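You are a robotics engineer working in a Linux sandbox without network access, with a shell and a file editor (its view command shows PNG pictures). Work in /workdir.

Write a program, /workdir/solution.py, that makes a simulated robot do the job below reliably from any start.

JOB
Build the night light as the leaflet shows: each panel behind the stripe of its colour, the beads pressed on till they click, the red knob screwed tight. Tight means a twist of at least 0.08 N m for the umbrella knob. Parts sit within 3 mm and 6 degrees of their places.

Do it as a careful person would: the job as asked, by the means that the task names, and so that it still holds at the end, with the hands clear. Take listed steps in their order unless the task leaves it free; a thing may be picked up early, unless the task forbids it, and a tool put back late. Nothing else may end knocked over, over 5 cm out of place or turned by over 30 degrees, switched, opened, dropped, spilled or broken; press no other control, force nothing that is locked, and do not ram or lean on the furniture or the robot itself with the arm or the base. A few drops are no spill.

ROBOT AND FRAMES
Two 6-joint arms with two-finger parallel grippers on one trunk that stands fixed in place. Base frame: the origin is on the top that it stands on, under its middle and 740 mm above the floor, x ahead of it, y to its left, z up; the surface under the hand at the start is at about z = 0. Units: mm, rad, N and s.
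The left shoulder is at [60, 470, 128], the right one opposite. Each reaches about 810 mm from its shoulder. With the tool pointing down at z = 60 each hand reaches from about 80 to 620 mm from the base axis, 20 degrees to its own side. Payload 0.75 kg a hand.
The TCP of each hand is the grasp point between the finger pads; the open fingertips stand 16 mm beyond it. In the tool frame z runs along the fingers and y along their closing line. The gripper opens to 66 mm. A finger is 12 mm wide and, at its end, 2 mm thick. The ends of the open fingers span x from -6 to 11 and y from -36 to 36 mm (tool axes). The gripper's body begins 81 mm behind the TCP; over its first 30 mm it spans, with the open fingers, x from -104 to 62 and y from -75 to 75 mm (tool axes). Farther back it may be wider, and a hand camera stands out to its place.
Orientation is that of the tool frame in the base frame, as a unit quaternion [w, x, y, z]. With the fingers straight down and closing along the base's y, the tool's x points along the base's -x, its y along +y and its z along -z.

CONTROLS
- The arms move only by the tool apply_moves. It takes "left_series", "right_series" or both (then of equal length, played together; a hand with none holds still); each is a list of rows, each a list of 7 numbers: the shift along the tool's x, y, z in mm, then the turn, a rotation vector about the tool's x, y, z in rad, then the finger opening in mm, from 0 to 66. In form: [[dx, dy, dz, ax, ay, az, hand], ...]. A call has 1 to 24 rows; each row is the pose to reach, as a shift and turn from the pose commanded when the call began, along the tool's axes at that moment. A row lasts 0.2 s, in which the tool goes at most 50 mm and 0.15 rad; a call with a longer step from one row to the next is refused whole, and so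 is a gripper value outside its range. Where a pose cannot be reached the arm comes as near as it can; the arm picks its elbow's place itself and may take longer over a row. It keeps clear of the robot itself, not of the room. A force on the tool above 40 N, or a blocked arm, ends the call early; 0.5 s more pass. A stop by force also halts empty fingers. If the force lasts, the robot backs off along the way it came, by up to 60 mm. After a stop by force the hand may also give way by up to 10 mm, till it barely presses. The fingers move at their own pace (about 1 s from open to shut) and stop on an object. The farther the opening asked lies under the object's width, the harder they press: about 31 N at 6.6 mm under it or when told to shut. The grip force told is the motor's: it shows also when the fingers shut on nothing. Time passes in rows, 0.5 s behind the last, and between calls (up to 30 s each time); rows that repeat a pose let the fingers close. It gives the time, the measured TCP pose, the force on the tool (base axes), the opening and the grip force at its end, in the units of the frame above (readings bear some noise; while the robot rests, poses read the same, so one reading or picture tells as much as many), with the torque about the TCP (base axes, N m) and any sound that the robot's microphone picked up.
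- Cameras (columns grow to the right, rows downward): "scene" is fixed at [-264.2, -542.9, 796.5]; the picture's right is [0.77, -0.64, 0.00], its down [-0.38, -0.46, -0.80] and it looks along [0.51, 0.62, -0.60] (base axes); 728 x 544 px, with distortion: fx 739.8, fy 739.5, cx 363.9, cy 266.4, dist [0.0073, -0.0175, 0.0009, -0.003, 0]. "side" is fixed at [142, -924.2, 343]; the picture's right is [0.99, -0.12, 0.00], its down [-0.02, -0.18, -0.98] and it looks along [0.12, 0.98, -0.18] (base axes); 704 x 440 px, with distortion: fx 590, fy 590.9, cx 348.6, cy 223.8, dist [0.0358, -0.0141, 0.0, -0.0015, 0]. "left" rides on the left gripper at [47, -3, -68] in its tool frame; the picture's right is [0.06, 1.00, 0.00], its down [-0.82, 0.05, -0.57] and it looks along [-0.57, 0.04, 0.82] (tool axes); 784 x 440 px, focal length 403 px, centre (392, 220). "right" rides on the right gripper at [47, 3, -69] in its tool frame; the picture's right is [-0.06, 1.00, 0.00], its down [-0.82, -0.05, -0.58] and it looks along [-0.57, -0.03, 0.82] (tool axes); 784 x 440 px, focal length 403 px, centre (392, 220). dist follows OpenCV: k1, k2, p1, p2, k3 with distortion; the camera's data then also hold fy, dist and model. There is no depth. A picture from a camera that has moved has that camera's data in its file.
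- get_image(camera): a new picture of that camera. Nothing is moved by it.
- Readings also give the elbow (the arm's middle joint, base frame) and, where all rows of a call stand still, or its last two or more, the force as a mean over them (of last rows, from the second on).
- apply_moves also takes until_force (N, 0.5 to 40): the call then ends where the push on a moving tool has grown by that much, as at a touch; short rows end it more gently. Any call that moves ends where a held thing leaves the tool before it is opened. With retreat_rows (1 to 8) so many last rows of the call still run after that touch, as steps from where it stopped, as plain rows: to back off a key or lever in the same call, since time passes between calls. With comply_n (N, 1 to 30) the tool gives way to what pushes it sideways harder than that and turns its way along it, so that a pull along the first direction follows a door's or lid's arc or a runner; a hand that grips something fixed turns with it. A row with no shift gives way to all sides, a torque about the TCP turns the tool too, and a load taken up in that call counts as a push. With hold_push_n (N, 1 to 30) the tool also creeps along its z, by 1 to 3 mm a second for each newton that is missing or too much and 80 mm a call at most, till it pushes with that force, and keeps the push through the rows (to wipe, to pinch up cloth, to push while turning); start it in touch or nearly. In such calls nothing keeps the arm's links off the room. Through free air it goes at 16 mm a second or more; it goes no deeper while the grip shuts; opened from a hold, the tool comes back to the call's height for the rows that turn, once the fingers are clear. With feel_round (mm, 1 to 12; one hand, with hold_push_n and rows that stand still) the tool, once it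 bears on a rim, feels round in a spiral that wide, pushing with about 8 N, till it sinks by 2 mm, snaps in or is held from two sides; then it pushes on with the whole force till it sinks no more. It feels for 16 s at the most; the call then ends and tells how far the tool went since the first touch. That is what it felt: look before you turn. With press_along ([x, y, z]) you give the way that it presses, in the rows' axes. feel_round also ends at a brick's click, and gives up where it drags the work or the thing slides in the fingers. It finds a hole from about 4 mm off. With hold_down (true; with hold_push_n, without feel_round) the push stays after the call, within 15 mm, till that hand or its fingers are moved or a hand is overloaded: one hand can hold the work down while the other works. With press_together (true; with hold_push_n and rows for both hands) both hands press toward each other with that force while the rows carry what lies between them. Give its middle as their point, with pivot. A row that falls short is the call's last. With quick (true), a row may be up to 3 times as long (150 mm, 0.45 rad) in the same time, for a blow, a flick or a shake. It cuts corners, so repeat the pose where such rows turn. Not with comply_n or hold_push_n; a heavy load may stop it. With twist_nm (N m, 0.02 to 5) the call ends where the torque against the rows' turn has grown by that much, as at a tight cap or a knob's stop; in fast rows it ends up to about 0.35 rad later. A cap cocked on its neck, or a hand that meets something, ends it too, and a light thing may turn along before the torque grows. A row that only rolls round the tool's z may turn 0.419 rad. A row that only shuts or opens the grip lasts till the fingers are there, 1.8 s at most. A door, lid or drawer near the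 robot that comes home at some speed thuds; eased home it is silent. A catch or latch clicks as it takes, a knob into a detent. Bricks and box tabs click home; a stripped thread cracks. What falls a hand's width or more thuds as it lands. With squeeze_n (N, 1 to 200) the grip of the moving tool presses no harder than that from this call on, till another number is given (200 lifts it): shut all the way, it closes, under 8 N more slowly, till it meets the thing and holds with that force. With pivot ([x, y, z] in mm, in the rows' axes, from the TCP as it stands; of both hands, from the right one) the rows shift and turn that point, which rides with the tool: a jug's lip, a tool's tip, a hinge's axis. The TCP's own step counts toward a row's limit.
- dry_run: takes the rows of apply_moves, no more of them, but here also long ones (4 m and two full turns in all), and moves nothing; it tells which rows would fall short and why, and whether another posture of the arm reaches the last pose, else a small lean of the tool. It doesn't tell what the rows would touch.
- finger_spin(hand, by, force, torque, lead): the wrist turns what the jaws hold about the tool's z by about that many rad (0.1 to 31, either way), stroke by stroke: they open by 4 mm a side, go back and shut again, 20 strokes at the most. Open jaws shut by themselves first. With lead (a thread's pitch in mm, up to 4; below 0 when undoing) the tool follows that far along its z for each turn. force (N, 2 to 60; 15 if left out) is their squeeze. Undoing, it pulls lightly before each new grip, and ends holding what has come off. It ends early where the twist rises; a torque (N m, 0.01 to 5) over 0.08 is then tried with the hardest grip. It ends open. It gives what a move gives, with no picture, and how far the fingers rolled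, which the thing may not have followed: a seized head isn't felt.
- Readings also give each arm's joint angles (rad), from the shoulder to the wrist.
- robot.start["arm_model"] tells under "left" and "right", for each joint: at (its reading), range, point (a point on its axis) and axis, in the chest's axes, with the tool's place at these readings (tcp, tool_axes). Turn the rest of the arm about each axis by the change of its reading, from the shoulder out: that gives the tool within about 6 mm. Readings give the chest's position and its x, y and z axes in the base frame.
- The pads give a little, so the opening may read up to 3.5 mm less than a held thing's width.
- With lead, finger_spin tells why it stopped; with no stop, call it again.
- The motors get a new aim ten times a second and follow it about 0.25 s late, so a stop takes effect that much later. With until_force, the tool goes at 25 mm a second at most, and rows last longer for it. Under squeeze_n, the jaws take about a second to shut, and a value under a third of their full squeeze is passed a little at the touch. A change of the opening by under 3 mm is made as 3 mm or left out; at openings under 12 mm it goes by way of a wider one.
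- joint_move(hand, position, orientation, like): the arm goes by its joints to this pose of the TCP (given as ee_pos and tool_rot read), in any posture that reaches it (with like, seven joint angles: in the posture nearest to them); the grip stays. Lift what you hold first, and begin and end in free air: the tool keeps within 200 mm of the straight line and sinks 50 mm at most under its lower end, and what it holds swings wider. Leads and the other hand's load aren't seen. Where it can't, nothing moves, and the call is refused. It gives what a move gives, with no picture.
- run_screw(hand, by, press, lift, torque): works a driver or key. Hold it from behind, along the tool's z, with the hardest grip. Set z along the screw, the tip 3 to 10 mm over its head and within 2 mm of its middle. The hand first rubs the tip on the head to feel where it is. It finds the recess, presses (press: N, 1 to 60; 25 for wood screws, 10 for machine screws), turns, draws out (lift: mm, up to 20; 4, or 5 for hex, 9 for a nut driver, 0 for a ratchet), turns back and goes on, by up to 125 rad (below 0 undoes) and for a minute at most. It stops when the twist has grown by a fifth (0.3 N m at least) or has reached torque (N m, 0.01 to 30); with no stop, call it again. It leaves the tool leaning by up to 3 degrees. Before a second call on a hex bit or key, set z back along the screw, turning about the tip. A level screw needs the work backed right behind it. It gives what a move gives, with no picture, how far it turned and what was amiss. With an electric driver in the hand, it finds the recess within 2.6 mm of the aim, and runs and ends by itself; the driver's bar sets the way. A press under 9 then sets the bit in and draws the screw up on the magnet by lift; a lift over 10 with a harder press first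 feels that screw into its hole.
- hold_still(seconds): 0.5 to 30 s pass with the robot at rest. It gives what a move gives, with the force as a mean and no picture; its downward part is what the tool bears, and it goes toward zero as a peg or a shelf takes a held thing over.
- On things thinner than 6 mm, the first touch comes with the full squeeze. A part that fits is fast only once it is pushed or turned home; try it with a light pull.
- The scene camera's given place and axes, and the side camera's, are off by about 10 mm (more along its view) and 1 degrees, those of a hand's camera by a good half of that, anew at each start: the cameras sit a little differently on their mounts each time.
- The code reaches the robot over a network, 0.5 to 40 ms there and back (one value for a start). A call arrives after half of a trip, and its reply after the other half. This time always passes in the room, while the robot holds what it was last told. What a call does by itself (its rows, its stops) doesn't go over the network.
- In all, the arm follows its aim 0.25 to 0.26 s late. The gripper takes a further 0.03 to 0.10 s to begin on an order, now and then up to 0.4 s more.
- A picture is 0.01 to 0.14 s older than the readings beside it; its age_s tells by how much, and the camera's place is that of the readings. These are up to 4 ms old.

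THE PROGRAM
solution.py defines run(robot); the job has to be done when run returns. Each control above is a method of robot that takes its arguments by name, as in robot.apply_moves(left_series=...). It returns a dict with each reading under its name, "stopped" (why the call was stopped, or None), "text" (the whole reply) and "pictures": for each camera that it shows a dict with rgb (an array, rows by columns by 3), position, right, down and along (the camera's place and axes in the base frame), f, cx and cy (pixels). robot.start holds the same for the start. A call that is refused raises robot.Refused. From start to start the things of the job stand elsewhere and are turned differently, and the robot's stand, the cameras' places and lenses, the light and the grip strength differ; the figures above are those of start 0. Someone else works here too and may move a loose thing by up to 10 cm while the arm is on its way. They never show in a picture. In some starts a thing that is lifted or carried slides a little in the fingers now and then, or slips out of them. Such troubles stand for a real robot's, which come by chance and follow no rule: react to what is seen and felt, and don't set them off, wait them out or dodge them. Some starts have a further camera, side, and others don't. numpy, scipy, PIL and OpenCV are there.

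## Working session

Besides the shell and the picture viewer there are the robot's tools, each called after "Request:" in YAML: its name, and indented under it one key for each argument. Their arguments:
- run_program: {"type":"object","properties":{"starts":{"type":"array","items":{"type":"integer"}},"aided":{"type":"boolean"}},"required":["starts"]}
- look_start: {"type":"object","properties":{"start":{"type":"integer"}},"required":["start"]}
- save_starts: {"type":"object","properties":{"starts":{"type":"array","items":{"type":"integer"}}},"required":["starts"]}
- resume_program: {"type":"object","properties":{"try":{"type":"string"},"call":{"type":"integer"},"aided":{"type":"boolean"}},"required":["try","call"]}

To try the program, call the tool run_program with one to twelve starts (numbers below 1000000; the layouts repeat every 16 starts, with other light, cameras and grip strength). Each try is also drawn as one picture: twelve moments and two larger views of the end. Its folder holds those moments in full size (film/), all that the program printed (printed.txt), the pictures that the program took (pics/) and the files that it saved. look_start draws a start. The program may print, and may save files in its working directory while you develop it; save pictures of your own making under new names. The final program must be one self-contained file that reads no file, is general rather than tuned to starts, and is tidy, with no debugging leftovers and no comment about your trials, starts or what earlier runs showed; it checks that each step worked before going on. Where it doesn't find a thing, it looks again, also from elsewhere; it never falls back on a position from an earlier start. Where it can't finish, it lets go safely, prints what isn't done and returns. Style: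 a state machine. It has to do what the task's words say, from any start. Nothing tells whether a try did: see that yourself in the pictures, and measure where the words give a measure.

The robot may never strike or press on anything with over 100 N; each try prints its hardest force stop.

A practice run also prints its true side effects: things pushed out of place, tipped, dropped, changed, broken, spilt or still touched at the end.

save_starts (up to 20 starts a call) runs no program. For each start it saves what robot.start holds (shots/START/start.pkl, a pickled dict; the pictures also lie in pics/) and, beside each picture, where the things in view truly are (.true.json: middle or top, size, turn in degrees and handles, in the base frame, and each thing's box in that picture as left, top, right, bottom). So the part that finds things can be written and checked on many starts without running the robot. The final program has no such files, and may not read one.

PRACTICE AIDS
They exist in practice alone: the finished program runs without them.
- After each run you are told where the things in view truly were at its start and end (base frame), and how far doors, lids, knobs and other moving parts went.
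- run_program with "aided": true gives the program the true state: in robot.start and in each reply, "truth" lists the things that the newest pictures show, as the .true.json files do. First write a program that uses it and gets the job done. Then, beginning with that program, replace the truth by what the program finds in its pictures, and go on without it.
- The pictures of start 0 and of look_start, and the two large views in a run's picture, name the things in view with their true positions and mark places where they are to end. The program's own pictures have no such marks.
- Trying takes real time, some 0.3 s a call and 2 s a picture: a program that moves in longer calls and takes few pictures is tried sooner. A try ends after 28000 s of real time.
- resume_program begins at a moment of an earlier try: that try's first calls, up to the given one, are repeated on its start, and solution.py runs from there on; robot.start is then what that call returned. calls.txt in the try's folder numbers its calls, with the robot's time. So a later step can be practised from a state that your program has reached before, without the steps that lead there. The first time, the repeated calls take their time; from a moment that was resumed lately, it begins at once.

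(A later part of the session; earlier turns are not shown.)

View /workdir/v/a.png

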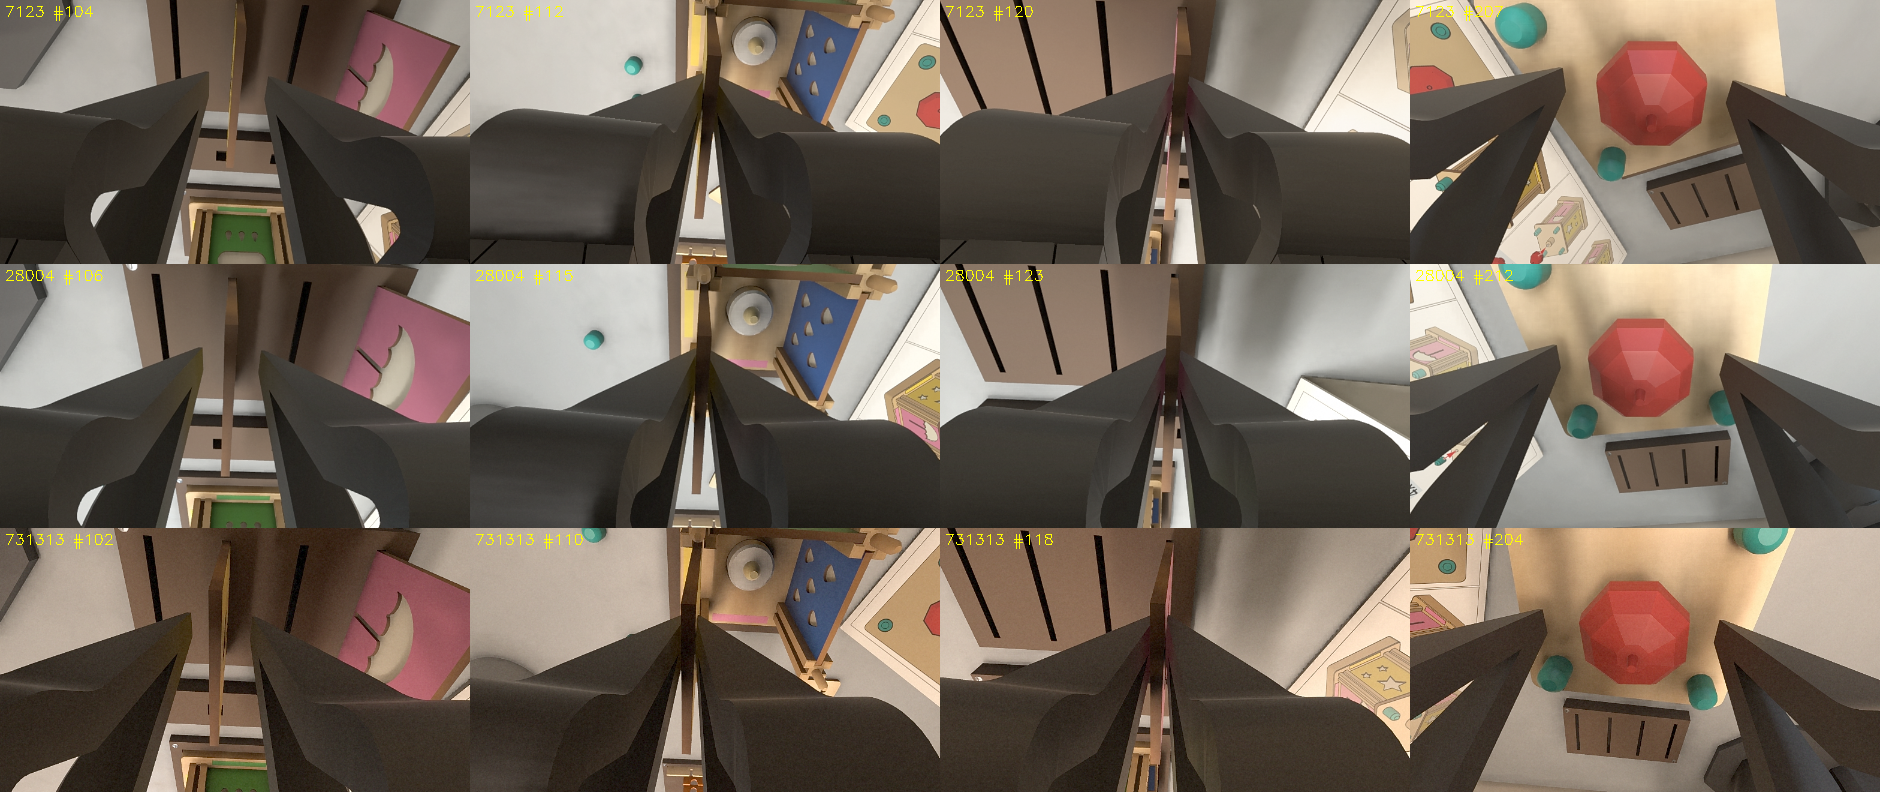

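View /workdir/runs/050_start731313/film.png

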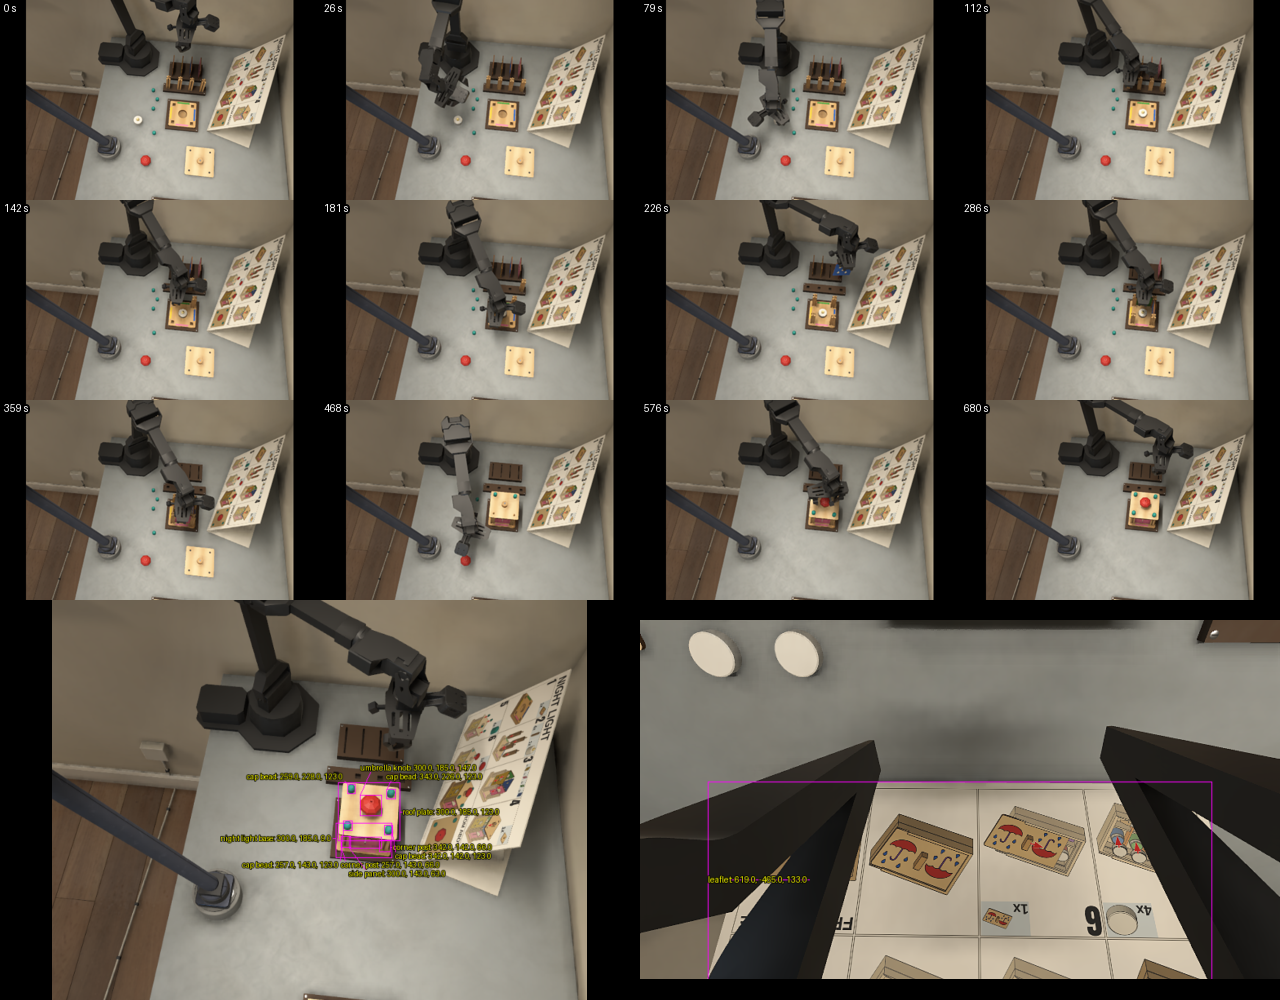

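Request:
run_program:
  starts: [171,172,173,174,176,44450,150009,283210,419992,611115,854321,999998]

```text
start 171: the program ran to its end; ended at 723 s after 620 calls; force stops 0; side effects: none; picture: runs/051_start171/film.png
truly, at the start (base frame, mm): battery light middle [137.0, 110.0, 21.0], turned -60.0 degrees; corner post middle [222.0, 315.0, 64.0], turned -90.0 degrees; corner post middle [274.0, 315.0, 64.0], turned -90.0 degrees; corner post middle [326.0, 315.0, 64.0], turned -90.0 degrees; corner post middle [378.0, 315.0, 64.0], turned -90.0 degrees; side panel middle [321.0, 410.0, 48.0], turned -90.0 degrees; side panel middle [237.0, 410.0, 48.0], turned -90.0 degrees; side panel middle [363.0, 410.0, 48.0], turned -90.0 degrees; side panel middle [279.0, 410.0, 48.0], turned -90.0 degrees; roof plate middle [345.0, -11.0, 15.0], turned -16.0 degrees; cap bead middle [156.0, 245.0, 9.0], turned -54.0 degrees; cap bead middle [196.0, 246.0, 9.0], turned -70.0 degrees; cap bead middle [153.0, 181.0, 9.0], turned 96.0 degrees; cap bead middle [208.0, 81.0, 9.0], turned -88.0 degrees; umbrella knob middle [226.0, 28.0, 18.0], turned -80.0 degrees; paint case middle [310.0, -445.0, 26.0], turned -90.0 degrees
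truly, at the end (base frame, mm): battery light middle [300.0, 185.0, 26.0], turned -14.0 degrees; corner post middle [342.0, 227.0, 66.0], turned -91.0 degrees; corner post middle [259.0, 228.0, 66.0], turned -91.0 degrees; corner post middle [257.0, 144.0, 66.0], turned -90.0 degrees; corner post middle [341.0, 143.0, 66.0], turned -90.0 degrees; side panel middle [342.0, 185.0, 63.0], turned 90.0 degrees; side panel middle [301.0, 227.0, 63.0], turned 0.0 degrees; side panel middle [300.0, 143.0, 63.0], turned 0.0 degrees; side panel middle [258.0, 186.0, 63.0], turned -91.0 degrees; roof plate middle [300.0, 185.0, 123.0], turned 0.0 degrees; cap bead middle [259.0, 228.0, 123.0], turned -40.0 degrees; cap bead middle [341.0, 142.0, 123.0], turned -71.0 degrees; cap bead middle [342.0, 227.0, 123.0], turned 125.0 degrees; cap bead middle [257.0, 143.0, 123.0], turned -73.0 degrees; umbrella knob middle [300.0, 185.0, 147.0], turned -57.0 degrees; paint case middle [310.0, -445.0, 26.0], turned -90.0 degrees
green panel, bring: the part has shifted in the fingers
pink panel, take: the part has shifted in the fingers
The night light is built.

start 172: the program ran to its end; ended at 657 s after 575 calls; force stops 0; side effects: none; picture: runs/051_start172/film.png
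truly, at the start (base frame, mm): battery light middle [130.0, 139.0, 21.0], turned -65.0 degrees; corner post middle [222.0, 315.0, 64.0], turned -90.0 degrees; corner post middle [274.0, 315.0, 64.0], turned -90.0 degrees; corner post middle [326.0, 315.0, 64.0], turned -90.0 degrees; corner post middle [378.0, 315.0, 64.0], turned -90.0 degrees; side panel middle [321.0, 410.0, 48.0], turned -90.0 degrees; side panel middle [237.0, 410.0, 48.0], turned -90.0 degrees; side panel middle [363.0, 410.0, 48.0], turned -90.0 degrees; side panel middle [279.0, 410.0, 48.0], turned -90.0 degrees; roof plate middle [348.0, -31.0, 15.0], turned -23.0 degrees; cap bead middle [124.0, 215.0, 9.0], turned -75.0 degrees; cap bead middle [197.0, 207.0, 9.0], turned -105.0 degrees; cap bead middle [189.0, 73.0, 9.0], turned -101.0 degrees; cap bead middle [217.0, 25.0, 9.0], turned -102.0 degrees; umbrella knob middle [155.0, -12.0, 18.0], turned -116.0 degrees; paint case middle [310.0, -445.0, 26.0], turned -90.0 degrees
truly, at the end (base frame, mm): battery light middle [300.0, 184.0, 26.0], turned -35.0 degrees; corner post middle [343.0, 226.0, 66.0], turned -91.0 degrees; corner post middle [259.0, 228.0, 66.0], turned -90.0 degrees; corner post middle [257.0, 144.0, 66.0], turned -90.0 degrees; corner post middle [341.0, 142.0, 66.0], turned -91.0 degrees; side panel middle [342.0, 184.0, 63.0], turned -91.0 degrees; side panel middle [301.0, 227.0, 63.0], turned -1.0 degrees; side panel middle [300.0, 143.0, 63.0], turned -1.0 degrees; side panel middle [258.0, 186.0, 63.0], turned -91.0 degrees; roof plate middle [300.0, 185.0, 123.0], turned 0.0 degrees; cap bead middle [259.0, 228.0, 123.0], turned -47.0 degrees; cap bead middle [341.0, 142.0, 123.0], turned -105.0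 degrees; cap bead middle [257.0, 144.0, 123.0], turned -87.0 degrees; cap bead middle [343.0, 226.0, 123.0], turned -73.0 degrees; umbrella knob middle [300.0, 185.0, 147.0], turned -91.0 degrees; paint case middle [310.0, -445.0, 26.0], turned -90.0 degrees
The night light is built.

start 173: the program ran to its end; ended at 696 s after 597 calls; force stops 0; side effects: none; picture: runs/051_start173/film.png
truly, at the start (base frame, mm): battery light middle [118.0, 90.0, 21.0], turned -102.0 degrees; corner post middle [222.0, 315.0, 64.0], turned -90.0 degrees; corner post middle [274.0, 315.0, 64.0], turned -90.0 degrees; corner post middle [326.0, 315.0, 64.0], turned -90.0 degrees; corner post middle [378.0, 315.0, 64.0], turned -90.0 degrees; side panel middle [321.0, 410.0, 48.0], turned -90.0 degrees; side panel middle [237.0, 410.0, 48.0], turned -90.0 degrees; side panel middle [363.0, 410.0, 48.0], turned -90.0 degrees; side panel middle [279.0, 410.0, 48.0], turned -90.0 degrees; roof plate middle [334.0, 5.0, 15.0], turned -107.0 degrees; cap bead middle [110.0, 261.0, 9.0], turned 42.0 degrees; cap bead middle [180.0, 282.0, 9.0], turned 27.0 degrees; cap bead middle [156.0, 209.0, 9.0], turned -70.0 degrees; cap bead middle [195.0, 229.0, 9.0], turned -119.0 degrees; umbrella knob middle [199.0, 49.0, 18.0], turned -153.0 degrees; paint case middle [310.0, -445.0, 26.0], turned -90.0 degrees
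truly, at the end (base frame, mm): corner post middle [343.0, 226.0, 66.0], turned -91.0 degrees; corner post middle [259.0, 228.0, 66.0], turned -91.0 degrees; corner post middle [257.0, 144.0, 66.0], turned -90.0 degrees; corner post middle [342.0, 142.0, 66.0], turned -90.0 degrees; side panel middle [342.0, 185.0, 63.0], turned 89.0 degrees; side panel middle [302.0, 227.0, 63.0], turned -1.0 degrees; side panel middle [300.0, 143.0, 63.0], turned -1.0 degrees; side panel middle [258.0, 186.0, 63.0], turned -91.0 degrees; roof plate middle [300.0, 185.0, 123.0], turned -91.0 degrees; cap bead middle [343.0, 226.0, 123.0], turned 68.0 degrees; cap bead middle [257.0, 144.0, 123.0], turned 102.0 degrees; cap bead middle [259.0, 228.0, 123.0], turned 4.0 degrees; cap bead middle [342.0, 142.0, 123.0], turned -118.0 degrees; umbrella knob middle [300.0, 185.0, 147.0], turned -137.0 degrees; paint case middle [310.0, -445.0, 26.0], turned -90.0 degrees; leaflet middle [619.0, -465.0, 133.0], turned -90.0 degrees
The night light is built.

start 174: the program ran to its end; ended at 692 s after 580 calls; force stops 0; side effects: none; picture: runs/051_start174/film.png
truly, at the start (base frame, mm): battery light middle [164.0, 52.0, 21.0], turned 84.0 degrees; corner post middle [222.0, 315.0, 64.0], turned -90.0 degrees; corner post middle [274.0, 315.0, 64.0], turned -90.0 degrees; corner post middle [326.0, 315.0, 64.0], turned -90.0 degrees; corner post middle [378.0, 315.0, 64.0], turned -90.0 degrees; side panel middle [321.0, 410.0, 48.0], turned -90.0 degrees; side panel middle [237.0, 410.0, 48.0], turned -90.0 degrees; side panel middle [363.0, 410.0, 48.0], turned -90.0 degrees; side panel middle [279.0, 410.0, 48.0], turned -90.0 degrees; roof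 plate middle [337.0, -57.0, 15.0], turned -115.0 degrees; cap bead middle [133.0, 271.0, 9.0], turned -143.0 degrees; cap bead middle [178.0, 335.0, 9.0], turned -163.0 degrees; cap bead middle [189.0, 254.0, 9.0], turned -42.0 degrees; cap bead middle [263.0, 66.0, 9.0], turned -108.0 degrees; umbrella knob middle [101.0, 82.0, 18.0], turned 8.0 degrees; paint case middle [310.0, -445.0, 26.0], turned -90.0 degrees
truly, at the end (base frame, mm): battery light middle [300.0, 186.0, 26.0], turned 111.0 degrees; corner post middle [343.0, 226.0, 66.0], turned -91.0 degrees; corner post middle [259.0, 228.0, 66.0], turned -89.0 degrees; corner post middle [257.0, 143.0, 66.0], turned -90.0 degrees; corner post middle [341.0, 142.0, 66.0], turned -91.0 degrees; side panel middle [342.0, 185.0, 63.0], turned -91.0 degrees; side panel middle [301.0, 227.0, 63.0], turned -1.0 degrees; side panel middle [299.0, 143.0, 63.0], turned 0.0 degrees; side panel middle [258.0, 186.0, 63.0], turned -91.0 degrees; roof plate middle [300.0, 185.0, 123.0], turned -90.0 degrees; cap bead middle [343.0, 226.0, 123.0], turned -113.0 degrees; cap bead middle [257.0, 143.0, 123.0], turned -179.0 degrees; cap bead middle [341.0, 142.0, 123.0], turned 18.0 degrees; cap bead middle [259.0, 228.0, 123.0], turned -92.0 degrees; umbrella knob middle [300.0, 185.0, 147.0], turned -29.0 degrees; paint case middle [310.0, -445.0, 26.0], turned -90.0 degrees
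The night light is built.

start 176: the program ran to its end; ended at 724 s after 631 calls; force stops 0; side effects: none; picture: runs/051_start176/film.png
truly, at the start (base frame, mm): battery light middle [147.0, 48.0, 21.0], turned -29.0 degrees; corner post middle [222.0, 315.0, 64.0], turned -90.0 degrees; corner post middle [274.0, 315.0, 64.0], turned -90.0 degrees; corner post middle [326.0, 315.0, 64.0], turned -90.0 degrees; corner post middle [378.0, 315.0, 64.0], turned -90.0 degrees; side panel middle [321.0, 410.0, 48.0], turned -90.0 degrees; side panel middle [237.0, 410.0, 48.0], turned -90.0 degrees; side panel middle [363.0, 410.0, 48.0], turned -90.0 degrees; side panel middle [279.0, 410.0, 48.0], turned -90.0 degrees; roof plate middle [434.0, -50.0, 15.0], turned 43.0 degrees; cap bead middle [99.0, 237.0, 9.0], turned -3.0 degrees; cap bead middle [157.0, 247.0, 9.0], turned -117.0 degrees; cap bead middle [152.0, 171.0, 9.0], turned -55.0 degrees; cap bead middle [269.0, 21.0, 9.0], turned -111.0 degrees; umbrella knob middle [258.0, -86.0, 18.0], turned -98.0 degrees; paint case middle [310.0, -445.0, 26.0], turned -90.0 degrees
truly, at the end (base frame, mm): battery light middle [300.0, 186.0, 26.0], turned 1.0 degrees; corner post middle [343.0, 226.0, 66.0], turned -91.0 degrees; corner post middle [259.0, 228.0, 66.0], turned -91.0 degrees; corner post middle [257.0, 143.0, 66.0], turned -90.0 degrees; corner post middle [341.0, 142.0, 66.0], turned -91.0 degrees; side panel middle [342.0, 185.0, 63.0], turned 89.0 degrees; side panel middle [301.0, 227.0, 63.0], turned -1.0 degrees; side panel middle [299.0, 143.0, 63.0], turned -1.0 degrees; side panel middle [258.0, 186.0, 63.0], turned -91.0 degrees; roof plate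 middle [300.0, 185.0, 123.0], turned 90.0 degrees; cap bead middle [259.0, 228.0, 123.0], turned 26.0 degrees; cap bead middle [341.0, 142.0, 123.0], turned -102.0 degrees; cap bead middle [257.0, 143.0, 123.0], turned -39.0 degrees; cap bead middle [343.0, 226.0, 123.0], turned -97.0 degrees; umbrella knob middle [300.0, 185.0, 147.0], turned -76.0 degrees; paint case middle [310.0, -445.0, 26.0], turned -90.0 degrees
The night light is built.

start 44450: the program ran to its end; ended at 738 s after 647 calls; force stops 0; side effects: none; picture: runs/051_start44450/film.png
truly, at the start (base frame, mm): battery light middle [209.0, 111.0, 21.0], turned 148.0 degrees; corner post middle [222.0, 365.0, 64.0], turned -90.0 degrees; corner post middle [274.0, 365.0, 64.0], turned -90.0 degrees; corner post middle [326.0, 365.0, 64.0], turned -90.0 degrees; corner post middle [378.0, 365.0, 64.0], turned -90.0 degrees; side panel middle [321.0, 460.0, 48.0], turned -90.0 degrees; side panel middle [237.0, 460.0, 48.0], turned -90.0 degrees; side panel middle [363.0, 460.0, 48.0], turned -90.0 degrees; side panel middle [279.0, 460.0, 48.0], turned -90.0 degrees; roof plate middle [350.0, 13.0, 15.0], turned 24.0 degrees; cap bead middle [127.0, 343.0, 9.0], turned 121.0 degrees; cap bead middle [196.0, 266.0, 9.0], turned -102.0 degrees; cap bead middle [145.0, 197.0, 9.0], turned -96.0 degrees; cap bead middle [140.0, 259.0, 9.0], turned 72.0 degrees; umbrella knob middle [136.0, 40.0, 18.0], turned -103.0 degrees; long divider middle [300.0, -138.0, 14.0], turned 0.0 degrees
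truly, at the end (base frame, mm): battery light middle [300.0, 236.0, 26.0], turned 176.0 degrees; corner post middle [343.0, 276.0, 66.0], turned -92.0 degrees; corner post middle [259.0, 278.0, 66.0], turned -90.0 degrees; corner post middle [258.0, 193.0, 66.0], turned -91.0 degrees; corner post middle [342.0, 192.0, 66.0], turned -91.0 degrees; side panel middle [342.0, 235.0, 63.0], turned 90.0 degrees; side panel middle [301.0, 277.0, 63.0], turned 0.0 degrees; side panel middle [300.0, 193.0, 63.0], turned 0.0 degrees; side panel middle [258.0, 235.0, 63.0], turned 90.0 degrees; roof plate middle [300.0, 235.0, 123.0], turned 0.0 degrees; cap bead middle [258.0, 193.0, 123.0], turned 134.0 degrees; cap bead middle [342.0, 192.0, 123.0], turned -102.0 degrees; cap bead middle [343.0, 276.0, 123.0], turned -54.0 degrees; cap bead middle [259.0, 278.0, 123.0], turned 101.0 degrees; umbrella knob middle [300.0, 235.0, 147.0], turned -61.0 degrees; night light base middle [300.0, 235.0, 9.0], turned -91.0 degrees
The night light is built.

start 150009: the program ran to its end; ended at 694 s after 593 calls; force stops 0; side effects: none; picture: runs/051_start150009/film.png
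truly, at the start (base frame, mm): battery light middle [232.0, 54.0, 21.0], turned -83.0 degrees; corner post middle [222.0, 315.0, 64.0], turned -90.0 degrees; corner post middle [274.0, 315.0, 64.0], turned -90.0 degrees; corner post middle [326.0, 315.0, 64.0], turned -90.0 degrees; corner post middle [378.0, 315.0, 64.0], turned -90.0 degrees; side panel middle [321.0, 410.0, 48.0], turned -90.0 degrees; side panel middle [237.0, 410.0, 48.0], turned -90.0 degrees; side panel middle [363.0, 410.0, 48.0], turned -90.0 degrees; side panel middle [279.0, 410.0, 48.0], turned -90.0 degrees; roof plate middle [376.0, -70.0, 15.0], turned 37.0 degrees; cap bead middle [110.0, 193.0, 9.0], turned 155.0 degrees; cap bead middle [167.0, 225.0, 9.0], turned -86.0 degrees; cap bead middle [198.0, 262.0, 9.0], turned -104.0 degrees; cap bead middle [185.0, 110.0, 9.0], turned -64.0 degrees; umbrella knob middle [141.0, 42.0, 18.0], turned -126.0 degrees; paint case middle [310.0, -445.0, 26.0], turned -90.0 degrees
truly, at the end (base frame, mm): battery light middle [299.0, 185.0, 26.0], turned -53.0 degrees; corner post middle [343.0, 227.0, 66.0], turned -91.0 degrees; corner post middle [342.0, 143.0, 66.0], turned -91.0 degrees; corner post middle [259.0, 228.0, 66.0], turned -90.0 degrees; corner post middle [258.0, 144.0, 66.0], turned 180.0 degrees; side panel middle [342.0, 185.0, 63.0], turned -90.0 degrees; side panel middle [301.0, 227.0, 63.0], turned -1.0 degrees; side panel middle [300.0, 143.0, 63.0], turned 0.0 degrees; side panel middle [258.0, 186.0, 63.0], turned 89.0 degrees; roof plate middle [300.0, 186.0, 123.0], turned 90.0 degrees; cap bead middle [343.0, 227.0, 123.0], turned -176.0 degrees; cap bead middle [259.0, 228.0, 123.0], turned 2.0 degrees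; cap bead middle [342.0, 142.0, 123.0], turned -73.0 degrees; cap bead middle [258.0, 144.0, 123.0], turned -20.0 degrees; umbrella knob middle [300.0, 186.0, 147.0], turned -105.0 degrees; paint case middle [310.0, -445.0, 26.0], turned -90.0 degrees
The night light is built.

start 283210: the program ran to its end; ended at 674 s after 562 calls; force stops 0; side effects: none; picture: runs/051_start283210/film.png
truly, at the start (base frame, mm): battery light middle [124.0, 168.0, 21.0], turned -108.0 degrees; corner post middle [222.0, 315.0, 64.0], turned -90.0 degrees; corner post middle [274.0, 315.0, 64.0], turned -90.0 degrees; corner post middle [326.0, 315.0, 64.0], turned -90.0 degrees; corner post middle [378.0, 315.0, 64.0], turned -90.0 degrees; side panel middle [321.0, 410.0, 48.0], turned -90.0 degrees; side panel middle [237.0, 410.0, 48.0], turned -90.0 degrees; side panel middle [363.0, 410.0, 48.0], turned -90.0 degrees; side panel middle [279.0, 410.0, 48.0], turned -90.0 degrees; roof plate middle [360.0, -44.0, 15.0], turned -160.0 degrees; cap bead middle [115.0, 260.0, 9.0], turned -126.0 degrees; cap bead middle [173.0, 252.0, 9.0], turned -101.0 degrees; cap bead middle [137.0, 222.0, 9.0], turned 76.0 degrees; cap bead middle [170.0, 90.0, 9.0], turned -79.0 degrees; umbrella knob middle [211.0, -13.0, 18.0], turned -95.0 degrees; paint case middle [310.0, -445.0, 26.0], turned -90.0 degrees
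truly, at the end (base frame, mm): battery light middle [299.0, 185.0, 26.0], turned -80.0 degrees; corner post middle [343.0, 226.0, 66.0], turned -91.0 degrees; corner post middle [259.0, 228.0, 66.0], turned -91.0 degrees; corner post middle [257.0, 144.0, 66.0], turned -91.0 degrees; corner post middle [342.0, 142.0, 66.0], turned -91.0 degrees; side panel middle [342.0, 185.0, 63.0], turned -90.0 degrees; side panel middle [301.0, 227.0, 63.0], turned -1.0 degrees; side panel middle [300.0, 143.0, 63.0], turned -1.0 degrees; side panel middle [258.0, 186.0, 63.0], turned -90.0 degrees; roof plate middle [300.0, 185.0, 123.0], turned 179.0 degrees; cap bead middle [343.0, 226.0, 123.0], turned -98.0 degrees; cap bead middle [342.0, 142.0, 123.0], turned -11.0 degrees; cap bead middle [259.0, 228.0, 123.0], turned 106.0 degrees; cap bead middle [257.0, 144.0, 123.0], turned -49.0 degrees; umbrella knob middle [300.0, 185.0, 147.0], turned -60.0 degrees; paint case middle [310.0, -445.0, 26.0], turned -90.0 degrees
The night light is built.

start 419992: the program ran to its end; ended at 698 s after 594 calls; force stops 0; side effects: none; picture: runs/051_start419992/film.png
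truly, at the start (base frame, mm): battery light middle [153.0, 63.0, 21.0], turned -114.0 degrees; corner post middle [222.0, 315.0, 64.0], turned -90.0 degrees; corner post middle [274.0, 315.0, 64.0], turned -90.0 degrees; corner post middle [326.0, 315.0, 64.0], turned -90.0 degrees; corner post middle [378.0, 315.0, 64.0], turned -90.0 degrees; side panel middle [321.0, 410.0, 48.0], turned -90.0 degrees; side panel middle [237.0, 410.0, 48.0], turned -90.0 degrees; side panel middle [363.0, 410.0, 48.0], turned -90.0 degrees; side panel middle [279.0, 410.0, 48.0], turned -90.0 degrees; roof plate middle [470.0, -54.0, 15.0], turned -176.0 degrees; cap bead middle [86.0, 279.0, 9.0], turned 115.0 degrees; cap bead middle [162.0, 242.0, 9.0], turned -73.0 degrees; cap bead middle [162.0, 176.0, 9.0], turned -123.0 degrees; cap bead middle [263.0, 10.0, 9.0], turned 86.0 degrees; umbrella knob middle [217.0, -48.0, 18.0], turned -70.0 degrees; paint case middle [310.0, -445.0, 26.0], turned -90.0 degrees
truly, at the end (base frame, mm): battery light middle [300.0, 186.0, 26.0], turned -84.0 degrees; corner post middle [343.0, 226.0, 66.0], turned -91.0 degrees; corner post middle [259.0, 228.0, 66.0], turned -90.0 degrees; corner post middle [257.0, 144.0, 66.0], turned -90.0 degrees; corner post middle [342.0, 143.0, 66.0], turned -91.0 degrees; side panel middle [342.0, 185.0, 63.0], turned 89.0 degrees; side panel middle [301.0, 227.0, 63.0], turned -1.0 degrees; side panel middle [300.0, 143.0, 63.0], turned -1.0 degrees; side panel middle [258.0, 186.0, 63.0], turned -90.0 degrees; roof plate middle [300.0, 185.0, 123.0], turned 180.0 degrees; cap bead middle [259.0, 228.0, 123.0], turned 144.0 degrees; cap bead middle [342.0, 143.0, 123.0], turned 17.0 degrees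; cap bead middle [257.0, 144.0, 123.0], turned -48.0 degrees; cap bead middle [343.0, 226.0, 123.0], turned 113.0 degrees; umbrella knob middle [300.0, 185.0, 147.0], turned -45.0 degrees; paint case middle [310.0, -445.0, 26.0], turned -90.0 degrees
The night light is built.

start 611115: the program ran to its end; ended at 693 s after 601 calls; force stops 0; side effects: none; picture: runs/051_start611115/film.png
truly, at the start (base frame, mm): battery light middle [137.0, 110.0, 21.0], turned -60.0 degrees; corner post middle [222.0, 315.0, 64.0], turned -90.0 degrees; corner post middle [274.0, 315.0, 64.0], turned -90.0 degrees; corner post middle [326.0, 315.0, 64.0], turned -90.0 degrees; corner post middle [378.0, 315.0, 64.0], turned -90.0 degrees; side panel middle [321.0, 410.0, 48.0], turned -90.0 degrees; side panel middle [237.0, 410.0, 48.0], turned -90.0 degrees; side panel middle [363.0, 410.0, 48.0], turned -90.0 degrees; side panel middle [279.0, 410.0, 48.0], turned -90.0 degrees; roof plate middle [345.0, -11.0, 15.0], turned -16.0 degrees; cap bead middle [156.0, 245.0, 9.0], turned -54.0 degrees; cap bead middle [196.0, 246.0, 9.0], turned -70.0 degrees; cap bead middle [153.0, 181.0, 9.0], turned 96.0 degrees; cap bead middle [208.0, 81.0, 9.0], turned -88.0 degrees; umbrella knob middle [226.0, 28.0, 18.0], turned -80.0 degrees; paint case middle [310.0, -445.0, 26.0], turned -90.0 degrees
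truly, at the end (base frame, mm): battery light middle [300.0, 184.0, 26.0], turned -14.0 degrees; corner post middle [343.0, 227.0, 66.0], turned -91.0 degrees; corner post middle [259.0, 228.0, 66.0], turned -91.0 degrees; corner post middle [257.0, 144.0, 66.0], turned -89.0 degrees; corner post middle [341.0, 142.0, 66.0], turned -91.0 degrees; side panel middle [342.0, 185.0, 63.0], turned 89.0 degrees; side panel middle [301.0, 227.0, 63.0], turned 0.0 degrees; side panel middle [299.0, 143.0, 63.0], turned 0.0 degrees; side panel middle [258.0, 186.0, 63.0], turned -90.0 degrees; roof plate middle [300.0, 186.0, 123.0], turned -1.0 degrees; cap bead middle [259.0, 228.0, 123.0], turned 35.0 degrees; cap bead middle [341.0, 142.0, 123.0], turned -70.0 degrees; cap bead middle [343.0, 227.0, 123.0], turned 125.0 degrees; cap bead middle [257.0, 144.0, 123.0], turned -73.0 degrees; umbrella knob middle [300.0, 186.0, 147.0], turned -61.0 degrees; paint case middle [310.0, -445.0, 26.0], turned -90.0 degrees
yellow panel, bring: the part has shifted in the fingers
The night light is built.

start 854321: the program ran to its end; ended at 697 s after 578 calls; force stops 0; side effects: none; picture: runs/051_start854321/film.png
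truly, at the start (base frame, mm): battery light middle [105.0, 133.0, 21.0], turned 27.0 degrees; corner post middle [222.0, 315.0, 64.0], turned -90.0 degrees; corner post middle [274.0, 315.0, 64.0], turned -90.0 degrees; corner post middle [326.0, 315.0, 64.0], turned -90.0 degrees; corner post middle [378.0, 315.0, 64.0], turned -90.0 degrees; side panel middle [321.0, 410.0, 48.0], turned -90.0 degrees; side panel middle [237.0, 410.0, 48.0], turned -90.0 degrees; side panel middle [363.0, 410.0, 48.0], turned -90.0 degrees; side panel middle [279.0, 410.0, 48.0], turned -90.0 degrees; roof plate middle [386.0, -17.0, 15.0], turned 90.0 degrees; cap bead middle [155.0, 296.0, 9.0], turned -121.0 degrees; cap bead middle [178.0, 250.0, 9.0], turned 36.0 degrees; cap bead middle [182.0, 87.0, 9.0], turned -100.0 degrees; cap bead middle [165.0, 202.0, 9.0], turned 27.0 degrees; umbrella knob middle [161.0, -38.0, 18.0], turned -102.0 degrees; paint case middle [310.0, -445.0, 26.0], turned -90.0 degrees
truly, at the end (base frame, mm): battery light middle [300.0, 186.0, 26.0], turned 70.0 degrees; corner post middle [343.0, 227.0, 66.0], turned -91.0 degrees; corner post middle [259.0, 228.0, 66.0], turned -91.0 degrees; corner post middle [257.0, 144.0, 66.0], turned -90.0 degrees; corner post middle [342.0, 143.0, 66.0], turned -91.0 degrees; side panel middle [342.0, 185.0, 63.0], turned 90.0 degrees; side panel middle [301.0, 227.0, 63.0], turned 0.0 degrees; side panel middle [299.0, 143.0, 63.0], turned 0.0 degrees; side panel middle [258.0, 186.0, 63.0], turned -91.0 degrees; roof plate middle [300.0, 185.0, 123.0], turned 90.0 degrees; cap bead middle [343.0, 227.0, 123.0], turned -92.0 degrees; cap bead middle [342.0, 143.0, 123.0], turned 127.0 degrees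; cap bead middle [257.0, 144.0, 123.0], turned -84.0 degrees; cap bead middle [259.0, 228.0, 123.0], turned 117.0 degrees; umbrella knob middle [300.0, 186.0, 147.0], turned -61.0 degrees; paint case middle [310.0, -445.0, 26.0], turned -90.0 degrees
The night light is built.

start 999998: the program ran to its end; ended at 721 s after 637 calls; force stops 0; side effects: none; picture: runs/051_start999998/film.png
truly, at the start (base frame, mm): battery light middle [164.0, 52.0, 21.0], turned 84.0 degrees; corner post middle [222.0, 315.0, 64.0], turned -90.0 degrees; corner post middle [274.0, 315.0, 64.0], turned -90.0 degrees; corner post middle [326.0, 315.0, 64.0], turned -90.0 degrees; corner post middle [378.0, 315.0, 64.0], turned -90.0 degrees; side panel middle [321.0, 410.0, 48.0], turned -90.0 degrees; side panel middle [237.0, 410.0, 48.0], turned -90.0 degrees; side panel middle [363.0, 410.0, 48.0], turned -90.0 degrees; side panel middle [279.0, 410.0, 48.0], turned -90.0 degrees; roof plate middle [337.0, -57.0, 15.0], turned -115.0 degrees; cap bead middle [133.0, 271.0, 9.0], turned -143.0 degrees; cap bead middle [178.0, 335.0, 9.0], turned -163.0 degrees; cap bead middle [189.0, 254.0, 9.0], turned -42.0 degrees; cap bead middle [263.0, 66.0, 9.0], turned -108.0 degrees; umbrella knob middle [101.0, 82.0, 18.0], turned 8.0 degrees; paint case middle [310.0, -445.0, 26.0], turned -90.0 degrees
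truly, at the end (base frame, mm): battery light middle [300.0, 185.0, 26.0], turned 112.0 degrees; corner post middle [342.0, 227.0, 66.0], turned -90.0 degrees; corner post middle [258.0, 228.0, 66.0], turned -90.0 degrees; corner post middle [257.0, 144.0, 66.0], turned -90.0 degrees; corner post middle [341.0, 143.0, 66.0], turned -90.0 degrees; side panel middle [342.0, 186.0, 63.0], turned 90.0 degrees; side panel middle [300.0, 227.0, 63.0], turned 0.0 degrees; side panel middle [300.0, 143.0, 63.0], turned 0.0 degrees; side panel middle [258.0, 186.0, 63.0], turned -90.0 degrees; roof plate middle [300.0, 186.0, 123.0], turned -90.0 degrees; cap bead middle [342.0, 227.0, 123.0], turned -113.0 degrees; cap bead middle [258.0, 228.0, 123.0], turned -179.0 degrees; cap bead middle [341.0, 143.0, 123.0], turned 33.0 degrees; cap bead middle [257.0, 144.0, 123.0], turned -108.0 degrees; umbrella knob middle [300.0, 186.0, 147.0], turned 75.0 degrees; paint case middle [310.0, -445.0, 26.0], turned -90.0 degrees
The night light is built.
```

```bash
cd /workdir; cmp solution.py keep/solution_050.py && echo same; tail -6 solution.py; cat runs/05[01]*/printed.txt | sort | uniq -c; python3 - <<'E'
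import glob,cv2,numpy as np
F=sorted(glob.glob('/workdir/runs/051_start173/pics/*_left.png'),key=lambda x:int(x.split('/')[-1].split('_')[0])); n=len(F)
cv2.imwrite('/workdir/v/a.png',np.hstack([cv2.resize((255*(cv2.imread(F[int(n*k)])/255.)**.7).astype('u1'),(392,220)) for k in (.53,.55,.61)]))
E
```

```text
same

def run(robot):
    job = Job(robot)
    state = job.start
    while state:
        state = job.step(state)
     24 The night light is built.
      1 bead, insert: the part has shifted in the fingers
      1 green panel, bring: the part has shifted in the fingers
      1 pink panel, take: the part has shifted in the fingers
      1 yellow panel, bring: the part has shifted in the fingers
```

View /workdir/v/a.png

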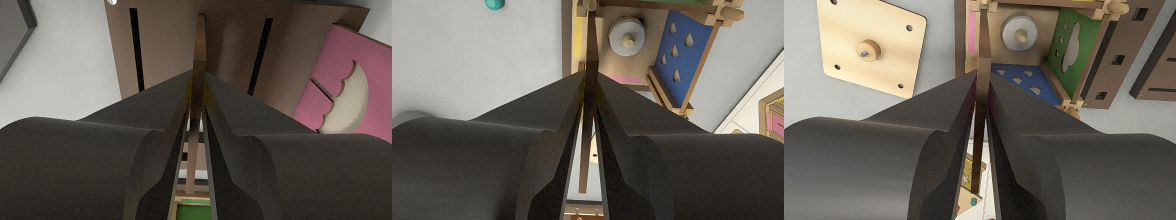

